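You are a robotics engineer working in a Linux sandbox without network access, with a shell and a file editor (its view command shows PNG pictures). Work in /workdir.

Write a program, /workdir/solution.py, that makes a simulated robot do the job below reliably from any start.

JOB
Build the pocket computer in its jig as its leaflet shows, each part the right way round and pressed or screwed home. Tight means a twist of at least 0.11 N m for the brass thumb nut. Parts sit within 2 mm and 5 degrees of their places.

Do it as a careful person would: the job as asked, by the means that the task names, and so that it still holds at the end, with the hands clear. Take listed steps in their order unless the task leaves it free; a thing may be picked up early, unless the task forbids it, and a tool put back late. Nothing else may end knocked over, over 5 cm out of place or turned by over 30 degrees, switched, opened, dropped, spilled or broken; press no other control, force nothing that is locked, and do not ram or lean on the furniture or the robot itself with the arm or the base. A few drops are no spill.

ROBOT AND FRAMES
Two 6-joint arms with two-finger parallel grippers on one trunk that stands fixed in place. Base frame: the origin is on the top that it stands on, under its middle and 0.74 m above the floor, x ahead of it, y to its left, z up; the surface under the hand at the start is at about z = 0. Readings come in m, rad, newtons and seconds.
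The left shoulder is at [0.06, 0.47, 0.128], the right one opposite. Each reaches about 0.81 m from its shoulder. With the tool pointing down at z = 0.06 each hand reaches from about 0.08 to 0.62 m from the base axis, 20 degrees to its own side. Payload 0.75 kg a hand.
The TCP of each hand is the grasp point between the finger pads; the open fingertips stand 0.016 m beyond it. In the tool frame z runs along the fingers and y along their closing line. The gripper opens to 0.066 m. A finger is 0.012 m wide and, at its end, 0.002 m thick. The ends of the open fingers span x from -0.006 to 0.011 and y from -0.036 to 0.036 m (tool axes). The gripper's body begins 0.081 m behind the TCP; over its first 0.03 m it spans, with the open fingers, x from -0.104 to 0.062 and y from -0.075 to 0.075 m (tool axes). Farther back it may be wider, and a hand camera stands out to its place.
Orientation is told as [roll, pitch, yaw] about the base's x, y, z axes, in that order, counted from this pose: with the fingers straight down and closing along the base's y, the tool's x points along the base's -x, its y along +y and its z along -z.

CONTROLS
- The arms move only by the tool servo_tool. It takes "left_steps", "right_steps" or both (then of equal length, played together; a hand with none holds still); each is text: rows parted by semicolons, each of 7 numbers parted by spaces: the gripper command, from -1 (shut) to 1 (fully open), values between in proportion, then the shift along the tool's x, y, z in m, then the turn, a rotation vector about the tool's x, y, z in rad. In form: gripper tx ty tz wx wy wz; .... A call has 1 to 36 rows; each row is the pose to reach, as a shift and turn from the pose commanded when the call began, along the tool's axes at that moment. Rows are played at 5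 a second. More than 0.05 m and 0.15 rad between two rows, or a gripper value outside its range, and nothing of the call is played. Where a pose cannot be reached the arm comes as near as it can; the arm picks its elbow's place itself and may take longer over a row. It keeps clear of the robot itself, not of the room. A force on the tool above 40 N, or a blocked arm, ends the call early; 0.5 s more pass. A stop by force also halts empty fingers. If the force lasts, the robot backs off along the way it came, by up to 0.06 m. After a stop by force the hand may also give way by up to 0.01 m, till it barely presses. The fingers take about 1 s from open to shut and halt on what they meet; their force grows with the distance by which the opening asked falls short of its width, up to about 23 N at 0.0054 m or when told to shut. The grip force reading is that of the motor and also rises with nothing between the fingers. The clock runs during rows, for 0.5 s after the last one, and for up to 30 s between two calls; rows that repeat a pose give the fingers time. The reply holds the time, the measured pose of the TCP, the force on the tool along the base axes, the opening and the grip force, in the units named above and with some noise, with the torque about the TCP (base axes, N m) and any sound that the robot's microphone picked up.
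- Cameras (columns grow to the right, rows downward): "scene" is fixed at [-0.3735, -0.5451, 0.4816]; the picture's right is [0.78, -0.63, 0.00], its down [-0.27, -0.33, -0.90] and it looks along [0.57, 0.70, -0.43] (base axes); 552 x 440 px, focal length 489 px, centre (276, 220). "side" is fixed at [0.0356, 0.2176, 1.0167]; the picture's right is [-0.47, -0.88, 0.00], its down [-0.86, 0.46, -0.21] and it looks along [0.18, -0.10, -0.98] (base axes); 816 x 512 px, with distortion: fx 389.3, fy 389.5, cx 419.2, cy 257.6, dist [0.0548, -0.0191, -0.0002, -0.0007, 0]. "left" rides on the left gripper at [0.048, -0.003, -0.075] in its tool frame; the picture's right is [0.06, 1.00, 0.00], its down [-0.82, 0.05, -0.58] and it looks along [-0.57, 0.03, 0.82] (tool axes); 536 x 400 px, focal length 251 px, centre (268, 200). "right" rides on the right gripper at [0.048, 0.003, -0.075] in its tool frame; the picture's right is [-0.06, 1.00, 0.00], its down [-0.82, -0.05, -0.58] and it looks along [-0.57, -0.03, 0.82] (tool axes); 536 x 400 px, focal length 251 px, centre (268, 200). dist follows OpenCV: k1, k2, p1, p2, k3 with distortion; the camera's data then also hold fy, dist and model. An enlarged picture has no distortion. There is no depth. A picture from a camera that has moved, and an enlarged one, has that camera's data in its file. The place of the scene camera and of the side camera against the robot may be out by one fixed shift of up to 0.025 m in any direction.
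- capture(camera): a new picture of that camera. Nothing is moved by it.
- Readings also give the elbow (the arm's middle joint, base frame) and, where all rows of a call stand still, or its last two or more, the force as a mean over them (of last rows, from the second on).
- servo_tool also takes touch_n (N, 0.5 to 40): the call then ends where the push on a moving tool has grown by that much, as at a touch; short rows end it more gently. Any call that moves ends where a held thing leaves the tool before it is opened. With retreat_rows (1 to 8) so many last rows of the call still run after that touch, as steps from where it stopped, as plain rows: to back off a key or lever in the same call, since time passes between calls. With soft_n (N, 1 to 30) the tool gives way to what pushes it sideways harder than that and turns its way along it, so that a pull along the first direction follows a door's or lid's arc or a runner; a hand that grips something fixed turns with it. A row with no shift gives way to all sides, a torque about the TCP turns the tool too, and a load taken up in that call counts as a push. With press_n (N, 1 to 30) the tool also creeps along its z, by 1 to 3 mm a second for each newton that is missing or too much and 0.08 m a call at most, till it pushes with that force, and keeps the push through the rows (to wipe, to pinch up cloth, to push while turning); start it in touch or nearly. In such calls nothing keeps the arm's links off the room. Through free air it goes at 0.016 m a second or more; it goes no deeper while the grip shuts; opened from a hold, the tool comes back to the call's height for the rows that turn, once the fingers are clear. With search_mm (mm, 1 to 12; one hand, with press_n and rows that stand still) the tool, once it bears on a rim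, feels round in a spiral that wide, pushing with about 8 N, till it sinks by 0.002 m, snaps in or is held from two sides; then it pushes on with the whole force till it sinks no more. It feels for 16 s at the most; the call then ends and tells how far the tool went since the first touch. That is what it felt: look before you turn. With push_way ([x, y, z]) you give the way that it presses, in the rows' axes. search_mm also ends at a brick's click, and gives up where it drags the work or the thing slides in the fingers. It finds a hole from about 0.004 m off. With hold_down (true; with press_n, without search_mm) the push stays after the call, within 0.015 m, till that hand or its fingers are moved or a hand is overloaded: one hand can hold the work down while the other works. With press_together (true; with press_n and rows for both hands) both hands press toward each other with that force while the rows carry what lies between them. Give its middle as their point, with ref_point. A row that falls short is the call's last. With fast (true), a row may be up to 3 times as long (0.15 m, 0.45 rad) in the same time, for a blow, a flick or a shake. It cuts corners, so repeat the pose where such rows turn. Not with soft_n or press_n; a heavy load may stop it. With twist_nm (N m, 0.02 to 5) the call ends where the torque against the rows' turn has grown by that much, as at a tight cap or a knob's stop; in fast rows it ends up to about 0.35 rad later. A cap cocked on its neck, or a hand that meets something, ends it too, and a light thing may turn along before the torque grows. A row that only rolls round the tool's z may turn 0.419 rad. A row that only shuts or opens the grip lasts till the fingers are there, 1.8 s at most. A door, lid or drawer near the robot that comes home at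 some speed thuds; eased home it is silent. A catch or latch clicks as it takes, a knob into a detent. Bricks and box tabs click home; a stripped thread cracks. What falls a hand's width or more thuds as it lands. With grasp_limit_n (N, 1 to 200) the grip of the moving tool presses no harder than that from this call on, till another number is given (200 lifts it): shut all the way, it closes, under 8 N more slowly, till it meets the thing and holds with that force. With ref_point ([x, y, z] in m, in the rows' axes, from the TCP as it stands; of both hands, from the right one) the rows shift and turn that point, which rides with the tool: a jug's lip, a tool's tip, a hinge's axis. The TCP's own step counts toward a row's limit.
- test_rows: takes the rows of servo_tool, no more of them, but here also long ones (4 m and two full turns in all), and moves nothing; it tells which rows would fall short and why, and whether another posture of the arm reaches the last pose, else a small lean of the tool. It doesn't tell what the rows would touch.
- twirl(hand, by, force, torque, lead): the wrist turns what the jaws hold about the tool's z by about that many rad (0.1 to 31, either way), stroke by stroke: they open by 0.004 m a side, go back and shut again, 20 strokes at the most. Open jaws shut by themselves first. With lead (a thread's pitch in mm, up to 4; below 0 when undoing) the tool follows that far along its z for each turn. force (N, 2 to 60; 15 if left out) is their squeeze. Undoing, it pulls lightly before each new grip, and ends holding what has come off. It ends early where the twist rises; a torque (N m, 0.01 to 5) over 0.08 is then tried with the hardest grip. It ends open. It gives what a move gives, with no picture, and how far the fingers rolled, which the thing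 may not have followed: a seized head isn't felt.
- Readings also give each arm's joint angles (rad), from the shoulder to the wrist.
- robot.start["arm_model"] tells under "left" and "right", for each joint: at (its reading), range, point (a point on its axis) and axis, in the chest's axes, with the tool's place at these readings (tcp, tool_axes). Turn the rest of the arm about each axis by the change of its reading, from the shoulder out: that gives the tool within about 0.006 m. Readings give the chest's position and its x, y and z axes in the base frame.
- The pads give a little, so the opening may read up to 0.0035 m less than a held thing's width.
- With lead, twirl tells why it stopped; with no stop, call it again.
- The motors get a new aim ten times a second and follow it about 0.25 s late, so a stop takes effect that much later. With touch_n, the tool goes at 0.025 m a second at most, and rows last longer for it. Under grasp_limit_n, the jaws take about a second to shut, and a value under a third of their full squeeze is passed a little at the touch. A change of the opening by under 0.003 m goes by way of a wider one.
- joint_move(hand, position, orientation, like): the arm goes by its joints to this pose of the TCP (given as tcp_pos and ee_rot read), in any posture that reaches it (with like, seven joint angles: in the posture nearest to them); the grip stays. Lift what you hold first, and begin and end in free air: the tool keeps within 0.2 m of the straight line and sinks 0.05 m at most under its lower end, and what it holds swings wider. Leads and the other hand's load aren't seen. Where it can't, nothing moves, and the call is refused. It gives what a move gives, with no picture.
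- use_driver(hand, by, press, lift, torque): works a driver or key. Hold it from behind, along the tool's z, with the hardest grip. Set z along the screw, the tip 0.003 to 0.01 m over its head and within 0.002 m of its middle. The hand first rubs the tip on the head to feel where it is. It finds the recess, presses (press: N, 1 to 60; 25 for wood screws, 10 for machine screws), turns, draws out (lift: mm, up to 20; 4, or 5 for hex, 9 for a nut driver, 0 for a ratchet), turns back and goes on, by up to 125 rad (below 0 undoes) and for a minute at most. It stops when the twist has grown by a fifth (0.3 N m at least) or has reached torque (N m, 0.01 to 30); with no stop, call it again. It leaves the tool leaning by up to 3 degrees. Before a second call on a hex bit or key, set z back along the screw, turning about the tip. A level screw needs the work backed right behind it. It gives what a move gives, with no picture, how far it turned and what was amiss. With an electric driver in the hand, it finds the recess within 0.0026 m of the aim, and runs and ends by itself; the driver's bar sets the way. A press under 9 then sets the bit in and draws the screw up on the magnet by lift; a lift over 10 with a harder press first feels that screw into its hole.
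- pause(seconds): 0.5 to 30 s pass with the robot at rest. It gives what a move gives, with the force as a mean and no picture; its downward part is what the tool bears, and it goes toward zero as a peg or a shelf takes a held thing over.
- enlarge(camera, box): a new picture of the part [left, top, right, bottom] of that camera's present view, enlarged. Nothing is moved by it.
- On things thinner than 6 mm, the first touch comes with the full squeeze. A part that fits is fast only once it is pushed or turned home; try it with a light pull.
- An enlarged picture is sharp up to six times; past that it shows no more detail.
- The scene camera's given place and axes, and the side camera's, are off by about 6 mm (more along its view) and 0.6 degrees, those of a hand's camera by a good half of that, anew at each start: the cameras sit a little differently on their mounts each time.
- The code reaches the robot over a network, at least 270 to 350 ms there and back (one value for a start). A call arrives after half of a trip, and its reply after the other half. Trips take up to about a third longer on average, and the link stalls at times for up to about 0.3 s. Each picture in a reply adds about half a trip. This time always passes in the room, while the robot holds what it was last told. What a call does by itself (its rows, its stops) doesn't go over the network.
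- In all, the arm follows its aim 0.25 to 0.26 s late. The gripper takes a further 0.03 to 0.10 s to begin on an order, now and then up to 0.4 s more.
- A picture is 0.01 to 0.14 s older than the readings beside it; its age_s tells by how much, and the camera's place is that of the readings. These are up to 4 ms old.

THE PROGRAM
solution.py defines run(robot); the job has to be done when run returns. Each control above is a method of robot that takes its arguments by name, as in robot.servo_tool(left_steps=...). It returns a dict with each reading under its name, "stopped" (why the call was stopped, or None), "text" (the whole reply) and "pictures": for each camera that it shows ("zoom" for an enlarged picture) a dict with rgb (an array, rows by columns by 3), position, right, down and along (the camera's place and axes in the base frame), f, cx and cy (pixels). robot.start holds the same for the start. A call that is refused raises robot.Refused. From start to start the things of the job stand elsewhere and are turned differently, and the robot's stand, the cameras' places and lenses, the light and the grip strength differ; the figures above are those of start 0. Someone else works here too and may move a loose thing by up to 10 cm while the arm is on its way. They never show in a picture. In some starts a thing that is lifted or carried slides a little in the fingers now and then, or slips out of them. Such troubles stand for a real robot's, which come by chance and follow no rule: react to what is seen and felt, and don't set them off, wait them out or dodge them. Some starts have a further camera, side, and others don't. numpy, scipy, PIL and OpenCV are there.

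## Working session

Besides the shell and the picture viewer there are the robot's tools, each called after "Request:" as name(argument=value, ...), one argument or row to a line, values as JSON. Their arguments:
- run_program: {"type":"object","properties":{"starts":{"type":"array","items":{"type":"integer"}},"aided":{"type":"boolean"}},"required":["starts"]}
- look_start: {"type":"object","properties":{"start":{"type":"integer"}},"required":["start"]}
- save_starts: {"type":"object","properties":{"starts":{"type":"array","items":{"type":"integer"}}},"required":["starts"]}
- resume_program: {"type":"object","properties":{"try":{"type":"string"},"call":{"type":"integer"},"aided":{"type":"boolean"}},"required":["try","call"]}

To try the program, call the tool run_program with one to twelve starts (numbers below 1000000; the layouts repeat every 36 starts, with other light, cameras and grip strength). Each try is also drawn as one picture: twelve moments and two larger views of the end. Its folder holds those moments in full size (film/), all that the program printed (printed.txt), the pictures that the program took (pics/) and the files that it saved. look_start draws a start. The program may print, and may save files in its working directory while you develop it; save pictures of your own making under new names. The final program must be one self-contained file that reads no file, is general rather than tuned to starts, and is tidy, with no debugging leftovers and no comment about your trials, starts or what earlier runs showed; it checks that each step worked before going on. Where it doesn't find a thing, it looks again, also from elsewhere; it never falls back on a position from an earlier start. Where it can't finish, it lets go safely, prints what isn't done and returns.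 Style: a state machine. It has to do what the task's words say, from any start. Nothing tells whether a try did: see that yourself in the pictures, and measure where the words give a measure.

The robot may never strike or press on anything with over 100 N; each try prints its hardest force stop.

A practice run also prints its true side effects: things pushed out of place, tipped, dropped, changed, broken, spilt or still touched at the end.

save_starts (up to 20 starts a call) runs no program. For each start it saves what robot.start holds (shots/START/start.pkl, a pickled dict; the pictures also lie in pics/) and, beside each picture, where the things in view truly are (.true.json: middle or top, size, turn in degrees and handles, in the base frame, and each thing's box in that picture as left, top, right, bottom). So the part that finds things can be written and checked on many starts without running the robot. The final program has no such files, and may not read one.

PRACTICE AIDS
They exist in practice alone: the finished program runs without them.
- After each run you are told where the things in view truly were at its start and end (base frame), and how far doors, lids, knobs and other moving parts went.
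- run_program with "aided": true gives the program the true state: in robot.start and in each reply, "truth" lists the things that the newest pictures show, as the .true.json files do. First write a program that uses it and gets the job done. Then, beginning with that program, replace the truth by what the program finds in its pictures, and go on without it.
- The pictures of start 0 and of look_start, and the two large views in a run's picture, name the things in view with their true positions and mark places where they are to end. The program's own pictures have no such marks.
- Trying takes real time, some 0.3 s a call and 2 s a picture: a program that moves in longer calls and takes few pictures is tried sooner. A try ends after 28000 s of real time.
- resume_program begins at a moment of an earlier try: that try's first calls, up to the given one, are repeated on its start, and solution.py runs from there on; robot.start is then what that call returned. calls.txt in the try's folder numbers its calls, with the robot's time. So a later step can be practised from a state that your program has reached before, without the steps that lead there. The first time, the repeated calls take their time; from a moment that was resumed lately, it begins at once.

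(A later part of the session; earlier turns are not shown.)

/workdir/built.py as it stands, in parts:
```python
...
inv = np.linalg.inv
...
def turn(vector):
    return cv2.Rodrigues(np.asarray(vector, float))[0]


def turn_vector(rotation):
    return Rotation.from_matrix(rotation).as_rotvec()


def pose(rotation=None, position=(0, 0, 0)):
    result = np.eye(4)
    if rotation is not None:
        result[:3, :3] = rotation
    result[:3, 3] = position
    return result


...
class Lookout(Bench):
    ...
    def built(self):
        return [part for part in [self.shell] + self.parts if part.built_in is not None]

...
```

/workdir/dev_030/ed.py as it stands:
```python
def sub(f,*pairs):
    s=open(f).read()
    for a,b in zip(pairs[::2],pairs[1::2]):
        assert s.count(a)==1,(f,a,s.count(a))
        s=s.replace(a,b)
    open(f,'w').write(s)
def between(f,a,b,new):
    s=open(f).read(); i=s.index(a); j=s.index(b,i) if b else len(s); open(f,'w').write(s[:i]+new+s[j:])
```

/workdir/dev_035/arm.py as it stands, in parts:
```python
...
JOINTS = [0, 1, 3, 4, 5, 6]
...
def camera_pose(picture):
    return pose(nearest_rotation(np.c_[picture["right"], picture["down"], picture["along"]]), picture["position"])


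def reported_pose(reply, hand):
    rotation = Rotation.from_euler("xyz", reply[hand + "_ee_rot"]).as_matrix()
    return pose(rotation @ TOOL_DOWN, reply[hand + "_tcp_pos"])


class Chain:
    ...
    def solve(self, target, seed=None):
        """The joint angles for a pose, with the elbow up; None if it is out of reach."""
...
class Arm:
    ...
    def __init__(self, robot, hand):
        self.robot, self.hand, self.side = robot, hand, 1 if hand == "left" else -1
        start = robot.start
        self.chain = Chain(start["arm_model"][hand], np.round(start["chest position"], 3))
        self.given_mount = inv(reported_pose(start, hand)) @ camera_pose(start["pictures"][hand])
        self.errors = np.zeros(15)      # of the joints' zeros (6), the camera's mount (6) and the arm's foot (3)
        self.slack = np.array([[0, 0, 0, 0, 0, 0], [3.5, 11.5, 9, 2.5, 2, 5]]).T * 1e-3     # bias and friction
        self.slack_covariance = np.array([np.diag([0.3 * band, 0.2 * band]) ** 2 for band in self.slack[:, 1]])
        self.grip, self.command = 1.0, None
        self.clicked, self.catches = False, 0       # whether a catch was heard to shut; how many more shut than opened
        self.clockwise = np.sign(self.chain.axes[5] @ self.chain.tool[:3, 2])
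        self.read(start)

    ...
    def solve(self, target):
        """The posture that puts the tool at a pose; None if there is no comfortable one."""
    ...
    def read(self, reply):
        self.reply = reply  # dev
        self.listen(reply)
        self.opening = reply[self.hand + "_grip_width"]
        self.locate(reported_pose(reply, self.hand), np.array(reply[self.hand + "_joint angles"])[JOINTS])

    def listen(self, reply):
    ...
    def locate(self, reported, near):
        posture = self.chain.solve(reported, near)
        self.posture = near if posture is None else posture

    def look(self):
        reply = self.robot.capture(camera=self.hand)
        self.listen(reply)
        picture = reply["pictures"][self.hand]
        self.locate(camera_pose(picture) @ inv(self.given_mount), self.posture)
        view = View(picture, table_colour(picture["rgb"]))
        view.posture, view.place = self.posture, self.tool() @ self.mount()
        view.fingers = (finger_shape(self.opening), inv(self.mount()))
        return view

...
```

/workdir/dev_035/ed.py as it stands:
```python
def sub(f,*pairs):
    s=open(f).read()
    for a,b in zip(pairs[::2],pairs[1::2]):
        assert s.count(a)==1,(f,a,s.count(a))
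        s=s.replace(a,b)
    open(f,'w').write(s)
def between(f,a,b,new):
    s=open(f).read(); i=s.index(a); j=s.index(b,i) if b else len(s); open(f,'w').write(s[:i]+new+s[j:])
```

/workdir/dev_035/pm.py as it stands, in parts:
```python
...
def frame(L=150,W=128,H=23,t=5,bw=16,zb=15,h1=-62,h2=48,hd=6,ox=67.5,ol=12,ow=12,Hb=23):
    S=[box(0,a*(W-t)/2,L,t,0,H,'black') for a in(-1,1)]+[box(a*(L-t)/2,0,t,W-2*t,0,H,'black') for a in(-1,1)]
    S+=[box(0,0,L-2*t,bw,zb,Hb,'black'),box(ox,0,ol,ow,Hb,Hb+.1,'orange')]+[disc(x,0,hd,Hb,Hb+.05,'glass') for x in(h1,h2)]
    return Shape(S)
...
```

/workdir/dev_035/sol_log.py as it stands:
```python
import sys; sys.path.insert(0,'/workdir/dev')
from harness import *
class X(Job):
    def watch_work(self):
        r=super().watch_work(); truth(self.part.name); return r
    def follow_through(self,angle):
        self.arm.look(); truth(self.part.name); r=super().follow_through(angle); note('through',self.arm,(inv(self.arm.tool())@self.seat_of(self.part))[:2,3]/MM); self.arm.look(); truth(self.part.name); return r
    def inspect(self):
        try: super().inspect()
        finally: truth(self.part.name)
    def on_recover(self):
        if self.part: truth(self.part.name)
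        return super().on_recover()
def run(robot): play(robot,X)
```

```bash
cd /workdir/dev; python - <<'EOF'
from ed import sub
sub('arm.py','''        self.errors = np.zeros(15) ''','''        self.gap_normal, self.gap_pull = 0.02 * np.eye(6), np.zeros((6, 2))      # see tool_behind
        self.errors = np.zeros(15) ''',
'''        self.opening = reply[self.hand + "_grip_width"]
        self.locate(reported_pose(reply, self.hand), np.array(reply[self.hand + "_joint angles"])[JOINTS])
''','''        self.opening, self.reported = reply[self.hand + "_grip_width"], reported_pose(reply, self.hand)
        self.locate(self.reported, np.array(reply[self.hand + "_joint angles"])[JOINTS])
''',
'''    def look(self):
''','''    def tool_behind(self, camera):
        """The tool's reading that goes with a camera's given pose.

        Besides the mount, the two differ by a small step that is fixed in the base frame. Both are learnt by least
        squares from the last reading before each picture."""
        tool = camera @ inv(self.given_mount)
        gap = np.c_[tool[:3, 3] - self.reported[:3, 3], turn_vector(tool[:3, :3] @ self.reported[:3, :3].T)]
        effect = np.c_[np.eye(3), tool[:3, :3]]
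        self.gap_normal += effect.T @ effect
        self.gap_pull += effect.T @ gap
        shift, twist = (effect @ np.linalg.solve(self.gap_normal, self.gap_pull)).T
        return pose(turn(-twist) @ tool[:3, :3], tool[:3, 3] - shift)

    def look(self):
''',
'''        self.locate(camera_pose(picture) @ inv(self.given_mount), self.posture)''','''        self.locate(self.tool_behind(camera_pose(picture)), self.posture)''')
EOF
cd ..; python build.py built.py; python -c "import ast;ast.parse(open('/workdir/built.py').read())"; awk 'length>120' built.py | head; cp dev/sol_log.py solution.py; ls resume.txt
```

```text
built.py 2259 lines; longest 120 over 120: 0
ls: cannot access 'resume.txt': No such file or directory
```

Request:
run_program(
  starts=[5072,3027,3081,6017,6033,6041],
  aided=true,
)

```text
start 5072: the program ran to its end; ended at 1434 s after 771 calls; force stops 0; side effects: none; picture: runs/039_start5072/film.png
truly, at the start (base frame, m): main board middle [0.101, -0.154, 0.005], turned -65.0 degrees; round speaker middle [0.273, -0.27, 0.006], turned 158.0 degrees; middle frame middle [0.154, 0.218, 0.012], turned -41.0 degrees; processor module middle [0.099, -0.36, 0.004], turned 122.0 degrees; copper heat sink middle [0.143, -0.035, 0.005], turned 118.0 degrees; lithium cell middle [0.462, 0.086, 0.009], turned 101.0 degrees; lithium cell middle [0.354, -0.08, 0.011], turned -171.0 degrees; brass thumb nut middle [0.216, -0.35, 0.006], turned -43.0 degrees; brass thumb nut middle [0.32, -0.222, 0.006], turned -48.0 degrees; screen unit middle [0.344, 0.205, 0.006], turned 96.0 degrees; keyboard unit middle [0.451, -0.262, 0.006], turned -136.0 degrees; back shell middle [0.245, 0.0, 0.023], turned -90.0 degrees;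 pocket computer leaflet middle [0.577, 0.052, 0.133], turned -92.0 degrees; yellow banana plug middle [0.241, -0.458, 0.006], turned -1.0 degrees; black banana plug middle [0.305, -0.483, 0.006], turned -1.0 degrees; red banana plug middle [0.175, -0.438, 0.006], turned -1.0 degrees
truly, at the end (base frame, m): main board middle [0.275, 0.001, 0.018], turned -90.0 degrees; round speaker middle [0.273, -0.029, 0.021], turned 68.0 degrees; middle frame middle [0.245, 0.0, 0.02], turned -90.0 degrees; processor module middle [0.272, 0.029, 0.019], turned -90.0 degrees; copper heat sink middle [0.272, 0.029, 0.026], turned 0.0 degrees; lithium cell middle [0.212, 0.029, 0.021], turned -90.0 degrees; lithium cell middle [0.212, -0.027, 0.021], turned -90.0 degrees; brass thumb nut middle [0.245, 0.063, 0.037], turned 136.0 degrees; brass thumb nut middle [0.245, -0.047, 0.037], turned -173.0 degrees; screen unit middle [0.281, 0.0, 0.034], turned -90.0 degrees; keyboard unit middle [0.209, 0.0, 0.034], turned -90.0 degrees; yellow banana plug middle [0.241, -0.458, 0.006], turned -1.0 degrees; red banana plug middle [0.175, -0.438, 0.006], turned -1.0 degrees; black banana plug middle [0.305, -0.483, 0.006], turned -1.0 degrees; scorched board middle [0.25, 0.605, 0.008], turned -97.0 degrees; green banana plug middle [0.274, -0.628, 0.006], turned -1.0 degrees
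All parts are built in.

start 3027: the program ran to its end; ended at 1496 s after 827 calls; force stops 0; side effects: none; picture: runs/039_start3027/film.png
truly, at the start (base frame, m): main board middle [0.131, -0.161, 0.005], turned -19.0 degrees; round speaker middle [0.236, -0.187, 0.006], turned 71.0 degrees; middle frame middle [0.229, 0.319, 0.012], turned 7.0 degrees; processor module middle [0.227, -0.255, 0.004], turned 98.0 degrees; copper heat sink middle [0.427, 0.017, 0.005], turned -149.0 degrees; lithium cell middle [0.152, -0.04, 0.009], turned -33.0 degrees; lithium cell middle [0.354, 0.183, 0.011], turned -19.0 degrees; brass thumb nut middle [0.155, 0.015, 0.006], turned -68.0 degrees; brass thumb nut middle [0.141, -0.3, 0.006], turned 130.0 degrees; screen unit middle [0.404, 0.386, 0.006], turned 87.0 degrees; keyboard unit middle [0.355, -0.108, 0.006], turned -68.0 degrees; pocket computer leaflet middle [0.56, 0.154, 0.133], turned -90.0 degrees; back shell middle [0.245, 0.1, 0.023], turned -90.0 degrees; yellow banana plug middle [0.241, -0.358, 0.006], turned -1.0 degrees; black banana plug middle [0.305, -0.383, 0.006], turned -1.0 degrees; red banana plug middle [0.175, -0.338, 0.006], turned -1.0 degrees
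truly, at the end (base frame, m): main board middle [0.275, 0.1, 0.018], turned -90.0 degrees; round speaker middle [0.271, 0.07, 0.021], turned -18.0 degrees; middle frame middle [0.245, 0.099, 0.02], turned -90.0 degrees; processor module middle [0.272, 0.128, 0.019], turned -90.0 degrees; copper heat sink middle [0.272, 0.128, 0.026], turned -90.0 degrees; lithium cell middle [0.212, 0.072, 0.02], turned -91.0 degrees; lithium cell middle [0.212, 0.128, 0.02], turned -90.0 degrees; brass thumb nut middle [0.245, 0.052, 0.037], turned 174.0 degrees; brass thumb nut middle [0.245, 0.162, 0.037], turned -4.0 degrees; screen unit middle [0.282, 0.099, 0.034], turned -90.0 degrees; keyboard unit middle [0.209, 0.099, 0.034], turned -90.0 degrees; yellow banana plug middle [0.241, -0.358, 0.006], turned -1.0 degrees; black banana plug middle [0.305, -0.383, 0.006], turned -1.0 degrees; red banana plug middle [0.175, -0.338, 0.006], turned -1.0 degrees; green banana plug middle [0.274, -0.528, 0.006], turned -1.0 degrees; blue banana plug middle [0.208, -0.538, 0.006], turned -1.0 degrees
All parts are built in.

start 3081: the program ran to its end; ended at 1367 s after 725 calls; force stops 0; side effects: none; picture: runs/039_start3081/film.png
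truly, at the start (base frame, m): main board middle [0.084, -0.309, 0.005], turned 160.0 degrees; round speaker middle [0.227, -0.149, 0.006], turned -162.0 degrees; middle frame middle [0.148, 0.271, 0.012], turned -40.0 degrees; processor module middle [0.537, -0.225, 0.004], turned 69.0 degrees; copper heat sink middle [0.279, 0.126, 0.005], turned -8.0 degrees; lithium cell middle [0.432, -0.065, 0.009], turned 157.0 degrees; lithium cell middle [0.122, 0.004, 0.009], turned 87.0 degrees; brass thumb nut middle [0.303, -0.115, 0.006], turned -47.0 degrees; brass thumb nut middle [0.139, -0.229, 0.006], turned -57.0 degrees; screen unit middle [0.385, 0.291, 0.006], turned -129.0 degrees; keyboard unit middle [0.371, -0.248, 0.006], turned -81.0 degrees; back shell middle [0.245, 0.0, 0.023], turned -90.0 degrees; pocket computer leaflet middle [0.578, 0.039, 0.133], turned -89.0 degrees; yellow banana plug middle [0.241, -0.458, 0.006], turned -1.0 degrees; black banana plug middle [0.305, -0.483, 0.006], turned -1.0 degrees; red banana plug middle [0.175, -0.438, 0.006], turned -1.0 degrees
truly, at the end (base frame, m): main board middle [0.275, 0.0, 0.018], turned -90.0 degrees; round speaker middle [0.272, -0.03, 0.021], turned 108.0 degrees; middle frame middle [0.244, 0.0, 0.02], turned -90.0 degrees; processor module middle [0.272, 0.028, 0.019], turned -90.0 degrees; copper heat sink middle [0.272, 0.028, 0.026], turned 180.0 degrees; lithium cell middle [0.212, -0.028, 0.021], turned -90.0 degrees; lithium cell middle [0.212, 0.028, 0.02], turned -90.0 degrees; brass thumb nut middle [0.245, -0.048, 0.037], turned -170.0 degrees; brass thumb nut middle [0.245, 0.062, 0.037], turned 116.0 degrees; screen unit middle [0.281, 0.0, 0.034], turned -90.0 degrees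; keyboard unit middle [0.208, 0.0, 0.034], turned -90.0 degrees; yellow banana plug middle [0.241, -0.458, 0.006], turned -1.0 degrees; red banana plug middle [0.175, -0.438, 0.006], turned -1.0 degrees; black banana plug middle [0.305, -0.483, 0.006], turned -1.0 degrees; scorched board middle [0.25, 0.605, 0.008], turned -97.0 degrees; green banana plug middle [0.274, -0.628, 0.006], turned -1.0 degrees
All parts are built in.

start 6017: the program ran to its end; ended at 1470 s after 846 calls; force stops 0; side effects: none; picture: runs/039_start6017/film.png
truly, at the start (base frame, m): main board middle [0.153, -0.163, 0.005], turned -15.0 degrees; round speaker middle [0.242, -0.248, 0.006], turned 8.0 degrees; middle frame middle [0.169, 0.242, 0.012], turned 95.0 degrees; processor module middle [0.271, -0.167, 0.004], turned -100.0 degrees; copper heat sink middle [0.026, -0.203, 0.005], turned -73.0 degrees; lithium cell middle [0.288, -0.247, 0.009], turned -88.0 degrees; lithium cell middle [0.445, -0.036, 0.009], turned -76.0 degrees; brass thumb nut middle [0.331, -0.161, 0.006], turned -101.0 degrees; brass thumb nut middle [0.197, -0.26, 0.006], turned -19.0 degrees; screen unit middle [0.401, 0.267, 0.006], turned 61.0 degrees; keyboard unit middle [0.372, -0.318, 0.006], turned 106.0 degrees; back shell middle [0.245, 0.0, 0.023], turned -90.0 degrees; black banana plug middle [0.305, -0.483, 0.006], turned -1.0 degrees; yellow banana plug middle [0.241, -0.458, 0.006], turned -1.0 degrees; pocket computer leaflet middle [0.557, -0.08, 0.133], turned -85.0 degrees; red banana plug middle [0.175, -0.438, 0.006], turned -1.0 degrees
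truly, at the end (base frame, m): main board middle [0.275, 0.0, 0.018], turned -90.0 degrees; round speaker middle [0.273, -0.03, 0.021], turned -81.0 degrees; middle frame middle [0.245, 0.0, 0.02], turned -90.0 degrees; processor module middle [0.272, 0.028, 0.019], turned -90.0 degrees; copper heat sink middle [0.272, 0.028, 0.026], turned -180.0 degrees; lithium cell middle [0.212, 0.028, 0.02], turned -90.0 degrees; lithium cell middle [0.212, -0.028, 0.021], turned -89.0 degrees; brass thumb nut middle [0.245, 0.062, 0.037], turned 73.0 degrees; brass thumb nut middle [0.245, -0.048, 0.037], turned 163.0 degrees; screen unit middle [0.281, 0.0, 0.034], turned -90.0 degrees; keyboard unit middle [0.208, 0.0, 0.034], turned -90.0 degrees; yellow banana plug middle [0.241, -0.458, 0.006], turned -1.0 degrees; red banana plug middle [0.175, -0.438, 0.006], turned -1.0 degrees; black banana plug middle [0.305, -0.483, 0.006], turned -1.0 degrees; scorched board middle [0.25, 0.605, 0.008], turned -97.0 degrees; green banana plug middle [0.274, -0.628, 0.006], turned -1.0 degrees
All parts are built in.
Not sure: a brass thumb nut slips in the fingers before a twist of 0.11 N m is felt.

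start 6033: the program ran to its end; ended at 1448 s after 750 calls; force stops 0; side effects: none; picture: runs/039_start6033/film.png
truly, at the start (base frame, m): main board middle [0.084, -0.309, 0.005], turned 160.0 degrees; round speaker middle [0.227, -0.149, 0.006], turned -162.0 degrees; middle frame middle [0.148, 0.271, 0.012], turned -40.0 degrees; processor module middle [0.537, -0.225, 0.004], turned 69.0 degrees; copper heat sink middle [0.279, 0.126, 0.005], turned -8.0 degrees; lithium cell middle [0.432, -0.066, 0.009], turned 157.0 degrees; lithium cell middle [0.122, 0.004, 0.009], turned 87.0 degrees; brass thumb nut middle [0.303, -0.115, 0.006], turned -47.0 degrees; brass thumb nut middle [0.139, -0.229, 0.006], turned -57.0 degrees; screen unit middle [0.385, 0.291, 0.006], turned -129.0 degrees; keyboard unit middle [0.371, -0.248, 0.006], turned -81.0 degrees; back shell middle [0.245, 0.0, 0.023], turned -90.0 degrees; pocket computer leaflet middle [0.578, 0.039, 0.133], turned -89.0 degrees; yellow banana plug middle [0.241, -0.458, 0.006], turned -1.0 degrees; red banana plug middle [0.175, -0.438, 0.006], turned -1.0 degrees; black banana plug middle [0.305, -0.483, 0.006], turned -1.0 degrees
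truly, at the end (base frame, m): main board middle [0.275, 0.0, 0.018], turned -90.0 degrees; round speaker middle [0.273, -0.031, 0.021], turned 107.0 degrees; middle frame middle [0.245, -0.001, 0.02], turned -90.0 degrees; processor module middle [0.272, 0.028, 0.019], turned -90.0 degrees; copper heat sink middle [0.272, 0.028, 0.026], turned 180.0 degrees; lithium cell middle [0.212, -0.028, 0.021], turned -91.0 degrees; lithium cell middle [0.212, 0.028, 0.021], turned -90.0 degrees; brass thumb nut middle [0.245, -0.048, 0.037], turned -167.0 degrees; brass thumb nut middle [0.245, 0.062, 0.037], turned -177.0 degrees; screen unit middle [0.282, -0.001, 0.034], turned -90.0 degrees; keyboard unit middle [0.209, -0.001, 0.034], turned -90.0 degrees; yellow banana plug middle [0.241, -0.458, 0.006], turned -1.0 degrees; red banana plug middle [0.175, -0.438, 0.006], turned -1.0 degrees; black banana plug middle [0.305, -0.483, 0.006], turned -1.0 degrees; scorched board middle [0.25, 0.605, 0.008], turned -97.0 degrees; green banana plug middle [0.274, -0.628, 0.006], turned -1.0 degrees
All parts are built in.

start 6041: the program ran to its end; ended at 1445 s after 759 calls; force stops 0; side effects: none; picture: runs/039_start6041/film.png
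truly, at the start (base frame, m): main board middle [0.014, -0.196, 0.005], turned -157.0 degrees; round speaker middle [0.395, -0.296, 0.006], turned -66.0 degrees; middle frame middle [0.127, 0.292, 0.012], turned 57.0 degrees; processor module middle [0.095, -0.289, 0.004], turned 123.0 degrees; copper heat sink middle [0.13, -0.096, 0.005], turned 9.0 degrees; lithium cell middle [0.319, 0.237, 0.009], turned -58.0 degrees; lithium cell middle [0.334, 0.116, 0.009], turned -100.0 degrees; brass thumb nut middle [0.375, -0.253, 0.006], turned -115.0 degrees; brass thumb nut middle [0.212, -0.109, 0.006], turned 31.0 degrees; screen unit middle [0.464, 0.367, 0.006], turned 180.0 degrees; keyboard unit middle [0.316, -0.124, 0.006], turned -125.0 degrees; back shell middle [0.245, 0.05, 0.023], turned -90.0 degrees; pocket computer leaflet middle [0.565, 0.066, 0.133], turned -86.0 degrees; yellow banana plug middle [0.241, -0.408, 0.006], turned -1.0 degrees; red banana plug middle [0.175, -0.388, 0.006], turned -1.0 degrees; black banana plug middle [0.305, -0.433, 0.006], turned -1.0 degrees
truly, at the end (base frame, m): main board middle [0.275, 0.051, 0.018], turned -90.0 degrees; round speaker middle [0.272, 0.021, 0.021], turned -156.0 degrees; middle frame middle [0.245, 0.05, 0.02], turned -90.0 degrees; processor module middle [0.272, 0.079, 0.019], turned -91.0 degrees; copper heat sink middle [0.272, 0.079, 0.026], turned -90.0 degrees; lithium cell middle [0.212, 0.078, 0.02], turned -90.0 degrees; lithium cell middle [0.212, 0.022, 0.02], turned -90.0 degrees; brass thumb nut middle [0.245, 0.112, 0.037], turned 76.0 degrees; brass thumb nut middle [0.245, 0.002, 0.037], turned -90.0 degrees; screen unit middle [0.281, 0.05, 0.034], turned -90.0 degrees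; keyboard unit middle [0.209, 0.05, 0.034], turned -90.0 degrees; yellow banana plug middle [0.241, -0.408, 0.006], turned -1.0 degrees; black banana plug middle [0.305, -0.433, 0.006], turned -1.0 degrees; red banana plug middle [0.175, -0.388, 0.006], turned -1.0 degrees; green banana plug middle [0.274, -0.578, 0.006], turned -1.0 degrees; blue banana plug middle [0.208, -0.588, 0.006], turned -1.0 degrees
All parts are built in.
```

```bash
cd /workdir; cp final_035.py solution.py; for d in runs/039_* runs/029_start3027 runs/029_start3081 runs/030_start40{37,43,50}; do echo "$d pecks $(grep -c 'PECK' $d/out.txt) setb $(grep -c SETBACK $d/out.txt) misfit $(grep -c misfit $d/out.txt) takemiss $(grep -c 'take miss' $d/out.txt) hover $(grep -c 'hover miss' $d/out.txt) straddle $(grep -c straddle $d/out.txt) pops $(grep -c 'pop' $d/out.txt)"; done; grep -h -E 'SETBACK|UNHEARD|MOVED' runs/039_*/out.txt | cut -c1-170; echo; grep -E 'stroke|through|STATE.*nut|truth.*nut|SETB' runs/039_start6017/out.txt | cut -c1-230
```

```text
runs/039_start3027 pecks 2 setb 0 misfit 62 takemiss 18 hover 6 straddle 99 pops 0
runs/039_start3081 pecks 0 setb 1 misfit 43 takemiss 21 hover 5 straddle 80 pops 0
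runs/039_start5072 pecks 0 setb 2 misfit 44 takemiss 26 hover 4 straddle 79 pops 0
runs/039_start6017 pecks 2 setb 3 misfit 54 takemiss 28 hover 5 straddle 109 pops 0
runs/039_start6033 pecks 0 setb 0 misfit 50 takemiss 18 hover 5 straddle 85 pops 0
runs/039_start6041 pecks 0 setb 1 misfit 49 takemiss 19 hover 6 straddle 93 pops 0
runs/029_start3027 pecks 3 setb 10 misfit 93 takemiss 35 hover 28 straddle 92 pops 0
runs/029_start3081 pecks 11 setb 14 misfit 156 takemiss 37 hover 32 straddle 112 pops 4
runs/030_start4037 pecks 0 setb 0 misfit 58 takemiss 20 hover 22 straddle 98 pops 0
runs/030_start4043 pecks 1 setb 3 misfit 78 takemiss 15 hover 29 straddle 120 pops 1
runs/030_start4050 pecks 0 setb 2 misfit 61 takemiss 15 hover 22 straddle 102 pops 0
#235 MOVED [-0.02 -0.48  0.91 -5.21  0.01 -0.01] 
#200 SETBACK the round speaker is not where it was  
#229 SETBACK stopped in row 7 (left hand): the held thing left the tool; the commanded pose is now the measured one  
#730 SETBACK stopped in row 12 (right hand): the held thing left the tool; the commanded pose is now the measured one  
#102 SETBACK stopped in row 9 (right hand): the held thing left the tool; the commanded pose is now the measured one  
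#231 SETBACK the lithium cell slipped out of the fingers  
#292 MOVED [-0.54  0.9   3.14  0.    0.26 -0.02] 
#563 SETBACK the brass thumb nut is not where it was  
#59 SETBACK the main board is not where it was  

#102 SETBACK stopped in row 9 (right hand): the held thing left the tool; the commanded pose is now the measured one  
#231 SETBACK the lithium cell slipped out of the fingers  
#383 STATE State.PLAN brass thumb nut 
#386 STATE State.TAKE brass thumb nut 
#399 STATE State.INSERT brass thumb nut 
#405 truth [('humb nut', [0.245, 0.062, 0.065], [0.059, 0.07], 156.0, 0), ('humb nut', [0.197, -0.26, 0.006], [0.0, 0.011], -19.0, 0)] 
#408 truth [('humb nut', [0.245, 0.062, 0.052], [0.046, 0.057], 156.0, 1), ('humb nut', [0.197, -0.26, 0.006], [0.0, 0.011], -19.0, 0)] 
#411 truth [('humb nut', [0.244, 0.062, 0.052], [0.046, 0.057], 156.0, 1), ('humb nut', [0.197, -0.26, 0.006], [0.0, 0.011], -19.0, 0)] 
#421 truth [('humb nut', [0.245, 0.062, 0.042], [0.037, 0.048], 156.0, 0), ('humb nut', [0.197, -0.26, 0.006], [0.0, 0.011], -19.0, 0)] 
#425 STATE State.PLAN brass thumb nut 
#428 STATE State.SCREW brass thumb nut 
#442 stroke False F[ 1. -2. -0.] Mz 0.06 w13.4 
#448 stroke False F[-1.  3.  0.] Mz 0.12 w13.8 
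#454 stroke False F[ 1. -3. -0.] Mz 0.09 w14.4 
#462 stroke False F[ 1. -1.  0.] Mz 0.1 w14.4 
#469 stroke False F[-0.  1.  0.] Mz 0.06 w13.4 
#476 stroke False F[-1.  1.  0.] Mz 0.11 w13.4 
#483 stroke False F[ 0. -0. -0.] Mz 0.08 w13.8 
#490 stroke stopped False 1.93 F[ 1. -2. -0.] Mz -0.08 w9.0 
#491 stroke False F[ 1. -2.  0.] Mz 0.04 w24.6 
#502 stroke stopped 0.08 28.57 F[ 1. -4.  2.] Mz -0.21 w13.1 stopped in row 5 (left hand): the torque grew by the amount asked; the commanded pose is now the measured one 
#503 truth [('humb nut', [0.245, 0.062, 0.037], [0.032, 0.043], 84.0, 0), ('humb nut', [0.197, -0.26, 0.006], [0.0, 0.011], -19.0, 0)] 
#504 through F[-0.  2.  0.] Mz 0.17 w13.8 [ 6.71 -0.3 ] 
#505 truth [('humb nut', [0.244, 0.063, 0.037], [0.032, 0.043], 76.0, 0), ('humb nut', [0.197, -0.26, 0.006], [0.0, 0.011], -19.0, 0)] 
#518 stroke stopped 0.08 41.13 F[ 2. -4.  2.] Mz -0.12 w13.1 stopped in row 7 (left hand): the torque grew by the amount asked; the commanded pose is now the measured one 
#519 truth [('humb nut', [0.245, 0.062, 0.037], [0.032, 0.043], 75.0, 0), ('humb nut', [0.197, -0.26, 0.006], [0.0, 0.011], -19.0, 0)] 
#520 through F[-0.  1.  0.] Mz 0.22 w13.8 [6.49 0.24] 
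#521 truth [('humb nut', [0.245, 0.062, 0.037], [0.032, 0.043], 75.0, 0), ('humb nut', [0.197, -0.26, 0.006], [0.0, 0.011], -19.0, 0)] 
#533 stroke 0.11 F[-0.  2. -0.] Mz 0.16 w13.8 
#543 stroke 0.11 F[-2.  4.  1.] Mz 0.17 w13.8 
#553 stroke 0.11 F[-2.  4. -0.] Mz 0.2 w13.8 
#557 STATE State.PRESS brass thumb nut 
#557 STATE State.INSPECT brass thumb nut 
#558 truth [('humb nut', [0.245, 0.062, 0.037], [0.032, 0.043], 73.0, 0), ('humb nut', [0.197, -0.26, 0.006], [0.0, 0.011], -19.0, 0)] 
#558 STATE State.NEXT_PART brass thumb nut 
#558 STATE State.PLAN brass thumb nut 
#561 STATE State.TAKE brass thumb nut 
#563 SETBACK the brass thumb nut is not where it was  
#563 STATE State.RECOVER brass thumb nut 
#563 truth [('humb nut', [0.245, 0.062, 0.037], [0.032, 0.043], 73.0, 0), ('humb nut', [0.218, -0.201, 0.006], [0.0, 0.011], -22.0, 0)] 
#567 STATE State.FIND brass thumb nut 
#569 STATE State.PLAN brass thumb nut 
#571 STATE State.TAKE brass thumb nut 
#591 STATE State.INSERT brass thumb nut 
#597 truth [('humb nut', [0.245, 0.062, 0.037], [0.032, 0.043], 73.0, 0), ('humb nut', [0.244, -0.047, 0.067], [0.061, 0.072], -112.0, 0)] 
#600 truth [('humb nut', [0.245, 0.062, 0.037], [0.032, 0.043], 73.0, 0), ('humb nut', [0.242, -0.049, 0.049], [0.044, 0.055], -112.0, 0)] 
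#603 truth [('humb nut', [0.245, 0.062, 0.037], [0.032, 0.043], 73.0, 0), ('humb nut', [0.245, -0.047, 0.049], [0.044, 0.055], -112.0, 1)] 
#606 truth [('humb nut', [0.245, 0.062, 0.037], [0.032, 0.043], 73.0, 0), ('humb nut', [0.245, -0.047, 0.049], [0.044, 0.055], -112.0, 1)] 
#609 truth [('humb nut', [0.245, 0.062, 0.037], [0.032, 0.043], 73.0, 0), ('humb nut', [0.243, -0.047, 0.049], [0.044, 0.055], -112.0, 0)] 
#612 truth [('humb nut', [0.245, 0.062, 0.037], [0.032, 0.043], 73.0, 0), ('humb nut', [0.244, -0.048, 0.05], [0.044, 0.055], -112.0, 1)] 
#617 truth [('humb nut', [0.245, 0.062, 0.037], [0.032, 0.043], 73.0, 0), ('humb nut', [0.243, -0.046, 0.046], [0.041, 0.052], -112.0, 0)] 
#621 truth [('humb nut', [0.245, 0.062, 0.037], [0.032, 0.043], 73.0, 0), ('humb nut', [0.244, -0.046, 0.05], [0.045, 0.056], -112.0, 0)] 
#624 truth [('humb nut', [0.245, 0.062, 0.037], [0.032, 0.043], 73.0, 0), ('humb nut', [0.244, -0.049, 0.05], [0.045, 0.056], -112.0, 1)] 
#627 truth [('humb nut', [0.245, 0.062, 0.037], [0.032, 0.043], 73.0, 0), ('humb nut', [0.245, -0.048, 0.051], [0.045, 0.056], -112.0, 1)] 
#635 truth [('humb nut', [0.245, 0.062, 0.037], [0.032, 0.043], 72.0, 0), ('humb nut', [0.245, -0.048, 0.042], [0.037, 0.048], -112.0, 0)] 
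#639 STATE State.PLAN brass thumb nut 
#641 STATE State.SCREW brass thumb nut 
#652 stroke False F[ 0. -0.  0.] Mz 0.09 w13.4 
#658 stroke False F[ 1.  2. -0.] Mz 0.11 w13.4 
#665 stroke False F[-1. -3.  0.] Mz 0.12 w14.4 
#671 stroke False F[ 1.  1. -0.] Mz 0.08 w14.4 
#678 stroke False F[-0. -2.  0.] Mz 0.13 w13.4 
#684 stroke False F[0. 0. 0.] Mz 0.13 w13.4 
#695 stroke False F[ 3.  5. -0.] Mz 0.11 w13.8 
#701 stroke stopped False 2.60 F[ 1.  3. -4.] Mz -0.12 w11.2 
#702 stroke False F[-1. -3. -1.] Mz -0.13 w25.0 
#714 stroke 0.08 F[1. 1. 0.] Mz 0.19 w13.8 
#723 stroke 0.08 F[-2. -5.  0.] Mz 0.16 w13.8 
#732 stroke 0.08 F[-3. -6. -0.] Mz 0.18 w13.8 
#741 stroke stopped 0.08 37.70 F[-1. -2. -0.] Mz -0.15 w13.1 stopped in row 7 (right hand): the torque grew by the amount asked; the commanded pose is now the measured one 
#742 truth [('humb nut', [0.245, 0.062, 0.037], [0.032, 0.043], 73.0, 0), ('humb nut', [0.245, -0.048, 0.038], [0.032, 0.043], 164.0, 0)] 
#743 through F[-1. -2. -0.] Mz 0.22 w13.8 [ 6.22 -0.67] 
#744 truth [('humb nut', [0.245, 0.062, 0.037], [0.032, 0.043], 73.0, 0), ('humb nut', [0.245, -0.048, 0.037], [0.032, 0.043], 164.0, 0)] 
#756 stroke stopped 0.08 5.22 F[0. 2. 2.] Mz -0.19 w13.8 stopped in row 3 (right hand): the torque grew by the amount asked; the commanded pose is now the measured one 
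#757 truth [('humb nut', [0.245, 0.062, 0.037], [0.032, 0.043], 73.0, 0), ('humb nut', [0.245, -0.048, 0.037], [0.032, 0.043], 164.0, 0)] 
#758 through F[-2. -3. -0.] Mz 0.2 w13.1 [ 5.66 -0.35] 
#759 truth [('humb nut', [0.245, 0.062, 0.037], [0.032, 0.043], 73.0, 0), ('humb nut', [0.245, -0.048, 0.037], [0.032, 0.043], 164.0, 0)] 
#771 stroke stopped 0.11 39.97 F[-3. -4. -1.] Mz -0.09 w13.1 stopped in row 6 (right hand): the torque grew by the amount asked; the commanded pose is now the measured one 
#772 truth [('humb nut', [0.244, 0.061, 0.037], [0.032, 0.043], 73.0, 0), ('humb nut', [0.244, -0.049, 0.037], [0.032, 0.043], 163.0, 0)] 
#773 through F[-1. -3. -0.] Mz 0.22 w13.8 [ 7.56 -0.26] 
#774 truth [('humb nut', [0.244, 0.061, 0.037], [0.032, 0.043], 73.0, 0), ('humb nut', [0.244, -0.049, 0.037], [0.032, 0.043], 163.0, 0)] 
#780 STATE State.PRESS brass thumb nut 
#780 STATE State.INSPECT brass thumb nut 
#781 truth [('humb nut', [0.245, 0.061, 0.037], [0.032, 0.043], 73.0, 0), ('humb nut', [0.244, -0.049, 0.037], [0.032, 0.043], 163.0, 0)] 
#781 STATE State.NEXT_PART brass thumb nut 
```

```bash
cd /workdir; grep -n -A14 'def nut_shape' dev/models.py; cat dev/sol_screwexp.py; for d in runs/039_*; do echo $d; grep -E 'stroke (stopped )?0|through' $d/out.txt | sed -E 's/stopped in row.*//; s/F\[[^]]*\]//' | cut -d' ' -f2- | tr '\n' '|' | sed 's/stroke //g; s/  */ /g'; echo; done
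```

```text
82:def nut_shape():
83-    return Shape([disc(0, 0, 14.9, 2, 11, "brass"), disc(0, 0, 10, 0, 2, "brass", plain=True),
84-                  disc(0, 0, 5.65, 11, 11.02, "bore")])
85-
86-
87-def screen_shape():
88-    return Shape([box(0, 0, 149.5, 55.4, 4, 11, "green", 2.5), box(0, 0, 138, 44, 0, 4, "black", plain=True),
89-                  box(0, 2, 123.3, 41.8, 11, 11.8, "glass"), box(57.2, -23.6, 10.5, 3.4, 11, 11.1, "orange")])
90-
91-
92-def keyboard_shape():
93-    solids = [box(0, 0, 149.5, 55.4, 4, 10.9, "green", 2.5), box(0, 0, 138, 44, 0, 4, "black", plain=True)]
94-    for row in range(4):
95-        for column in range(12):
96-            if (row, column) != (0, 6):
import sys; sys.path.insert(0,'/workdir/dev')
from harness import *
class X(Job):
    def watch_work(self):
        r=super().watch_work(); truth(self.part.name); return r
    def inspect(self):
        try: super().inspect()
        finally: truth(self.part.name)
    def entered(self,place):
        if self.part.fastening==THREAD and self.in_hand is None:
            m=inv(self.seat_of(self.part))@place
            return norm(m[:2,3])<.007 and place[2,3]>.02
        return super().entered(place)
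    def on_recover(self):
        if self.part.fastening==THREAD and getattr(self,'screwing',False):
            self.in_hand=None; self.arm.set_opening(.025); self.withdraw(); self.screwing=False
            self.part.built_in=self.part.home(); self.part.place=None; self.rebuild(); return State.NEXT_PART
        return super().on_recover()
    def screw(self):
        a=self.arm; self.part.place=self.seat_of(self.part); first=self.part is self.parts[7]; self.screwing=True
        if self.in_hand is None:
            a.ask_opening(.025)
            self.go(raised(self.seat_of(self.part)@self.move.hold.tool,.02)); self.resight(1,.3)
            self.go(raised(self.seat_of(self.part)@self.move.hold.tool,.012)); self.resight(1,.3)
        def roll(t,tag):
            try: a.roll(t)
            except Setback as e:
                note('stop',e); a.set_opening(.025); a.commanded(); return False
            note(tag,t,'lag',1e3*(t-a.clockwise*a.posture[5]),a); truth(self.part.name); return True
        for k in range(2 if first else 9):
            self.regrip(5)
            all(roll(t,f'light{k}') for t in (0,STROKE))
        for f in ((8,12,16,200) if first else (200,)):
            self.regrip(f)
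            for t in ((.01,.02,.03,.04,.06,.1,.2,.4,.8) if first else (.01,.02,.03,.04,.05,.06,.08,.1,.13,.16,.2,.25,.3,.4,.5,.7,1,1.5,2,3)):
                if not roll(t-STROKE,f'tight{f}'): break
        self.screwing=False
def prepare(B,state):
    B.parts[1].landmark=False; B.rebuild()
def run(robot): play(robot,X,prepare)
runs/039_start3027
stopped 0.08 20.84 Mz -0.24 w12.9 |through Mz 0.19 w13.8 [6.69 0.05] |stopped 0.08 37.68 Mz -0.11 w12.9 |through Mz 0.12 w13.8 [4.74 0.37] |0.11 Mz 0.14 w13.8 |stopped 0.11 38.97 Mz -0.14 w13.1 |through Mz 0.26 w13.8 [ 4.83 -0.13] |stopped 0.08 21.08 Mz -0.14 w12.9 |through Mz 0.17 w13.8 [5.53 1.2 ] |stopped 0.08 32.40 Mz -0.09 w13.1 |through Mz 0.16 w13.8 [6.96 0.55] |0.11 Mz 0.19 w13.8 |stopped 0.11 35.74 Mz -0.1 w12.9 |through Mz 0.2 w13.8 [8.69 0.57] |
runs/039_start3081
stopped 0.08 23.73 Mz -0.21 w12.9 |through Mz 0.17 w13.5 [ 3.39 -1.18] |stopped 0.08 2.85 Mz -0.08 w13.2 |through Mz 0.06 w12.9 [ 4.22 -0.28] |stopped 0.11 3.87 Mz -0.13 w13.2 |through Mz 0.02 w12.9 [ 3.01 -0.05] |stopped 0.08 32.84 Mz -0.23 w12.9 |through Mz 0.24 w13.2 [5.49 0.18] |stopped 0.08 3.73 Mz -0.18 w12.9 |through Mz 0.14 w13.5 [7.15 0.71] |stopped 0.11 6.56 Mz -0.14 w12.9 |through Mz 0.22 w13.2 [7.09 0.55] |
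runs/039_start5072
stopped 0.08 13.88 Mz -0.13 w13.0 |through Mz 0.11 w13.3 [ 4.8 -0.49] |stopped 0.08 15.99 Mz -0.16 w13.0 |through Mz 0.22 w13.6 [6.61 0.02] |stopped 0.11 21.17 Mz -0.16 w13.0 |through Mz 0.07 w13.3 [5.65 0.37] |stopped 0.08 32.38 Mz -0.2 w12.7 |through Mz 0.28 w13.0 [ 5.1 -0.56] |stopped 0.08 6.86 Mz -0.25 w12.7 |through Mz 0.11 w13.6 [ 5.64 -0.05] |stopped 0.11 12.32 Mz -0.12 w13.0 |through Mz 0.1 w13.3 [ 3.71 -0.39] |
runs/039_start6017
stopped 0.08 28.57 Mz -0.21 w13.1 |through Mz 0.17 w13.8 [ 6.71 -0.3 ] |stopped 0.08 41.13 Mz -0.12 w13.1 |through Mz 0.22 w13.8 [6.49 0.24] |0.11 Mz 0.16 w13.8 |0.11 Mz 0.17 w13.8 |0.11 Mz 0.2 w13.8 |0.08 Mz 0.19 w13.8 |0.08 Mz 0.16 w13.8 |0.08 Mz 0.18 w13.8 |stopped 0.08 37.70 Mz -0.15 w13.1 |through Mz 0.22 w13.8 [ 6.22 -0.67] |stopped 0.08 5.22 Mz -0.19 w13.8 |through Mz 0.2 w13.1 [ 5.66 -0.35] |stopped 0.11 39.97 Mz -0.09 w13.1 |through Mz 0.22 w13.8 [ 7.56 -0.26] |
runs/039_start6033
stopped 0.08 20.16 Mz -0.12 w13.3 |through Mz 0.07 w13.3 [ 3.75 -1.23] |stopped 0.08 16.31 Mz -0.14 w13.0 |through Mz 0.12 w13.7 [ 5.79 -0.13] |stopped 0.11 19.90 Mz -0.14 w13.0 |through Mz 0.15 w13.4 [3.89 0.02] |stopped 0.08 36.97 Mz -0.23 w12.9 |through Mz 0.25 w13.5 [ 6.5 -0.22] |stopped 0.08 6.70 Mz -0.12 w13.3 |through Mz 0.12 w13.3 [ 5.67 -0.16] |stopped 0.11 4.04 Mz -0.14 w13.0 |through Mz 0.13 w13.4 [ 5.84 -0.22] |
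runs/039_start6041
stopped 0.08 29.21 Mz -0.1 w12.9 |through Mz 0.22 w13.6 [ 4.11 -0.41] |stopped 0.08 3.57 Mz -0.11 w13.6 |through Mz 0.05 w12.9 [ 4.16 -0.04] |stopped 0.11 40.14 Mz -0.1 w12.9 |through Mz 0.16 w13.6 [ 6.46 -0.46] |stopped 0.08 17.06 Mz -0.15 w12.9 |through Mz 0.16 w13.6 [6.68 0.06] |stopped 0.08 19.77 Mz -0.15 w12.9 |through Mz 0.12 w13.3 [8.53 0.09] |stopped 0.11 21.60 Mz -0.14 w12.9 |through Mz 0.11 w12.9 [9.05 0.18] |
```

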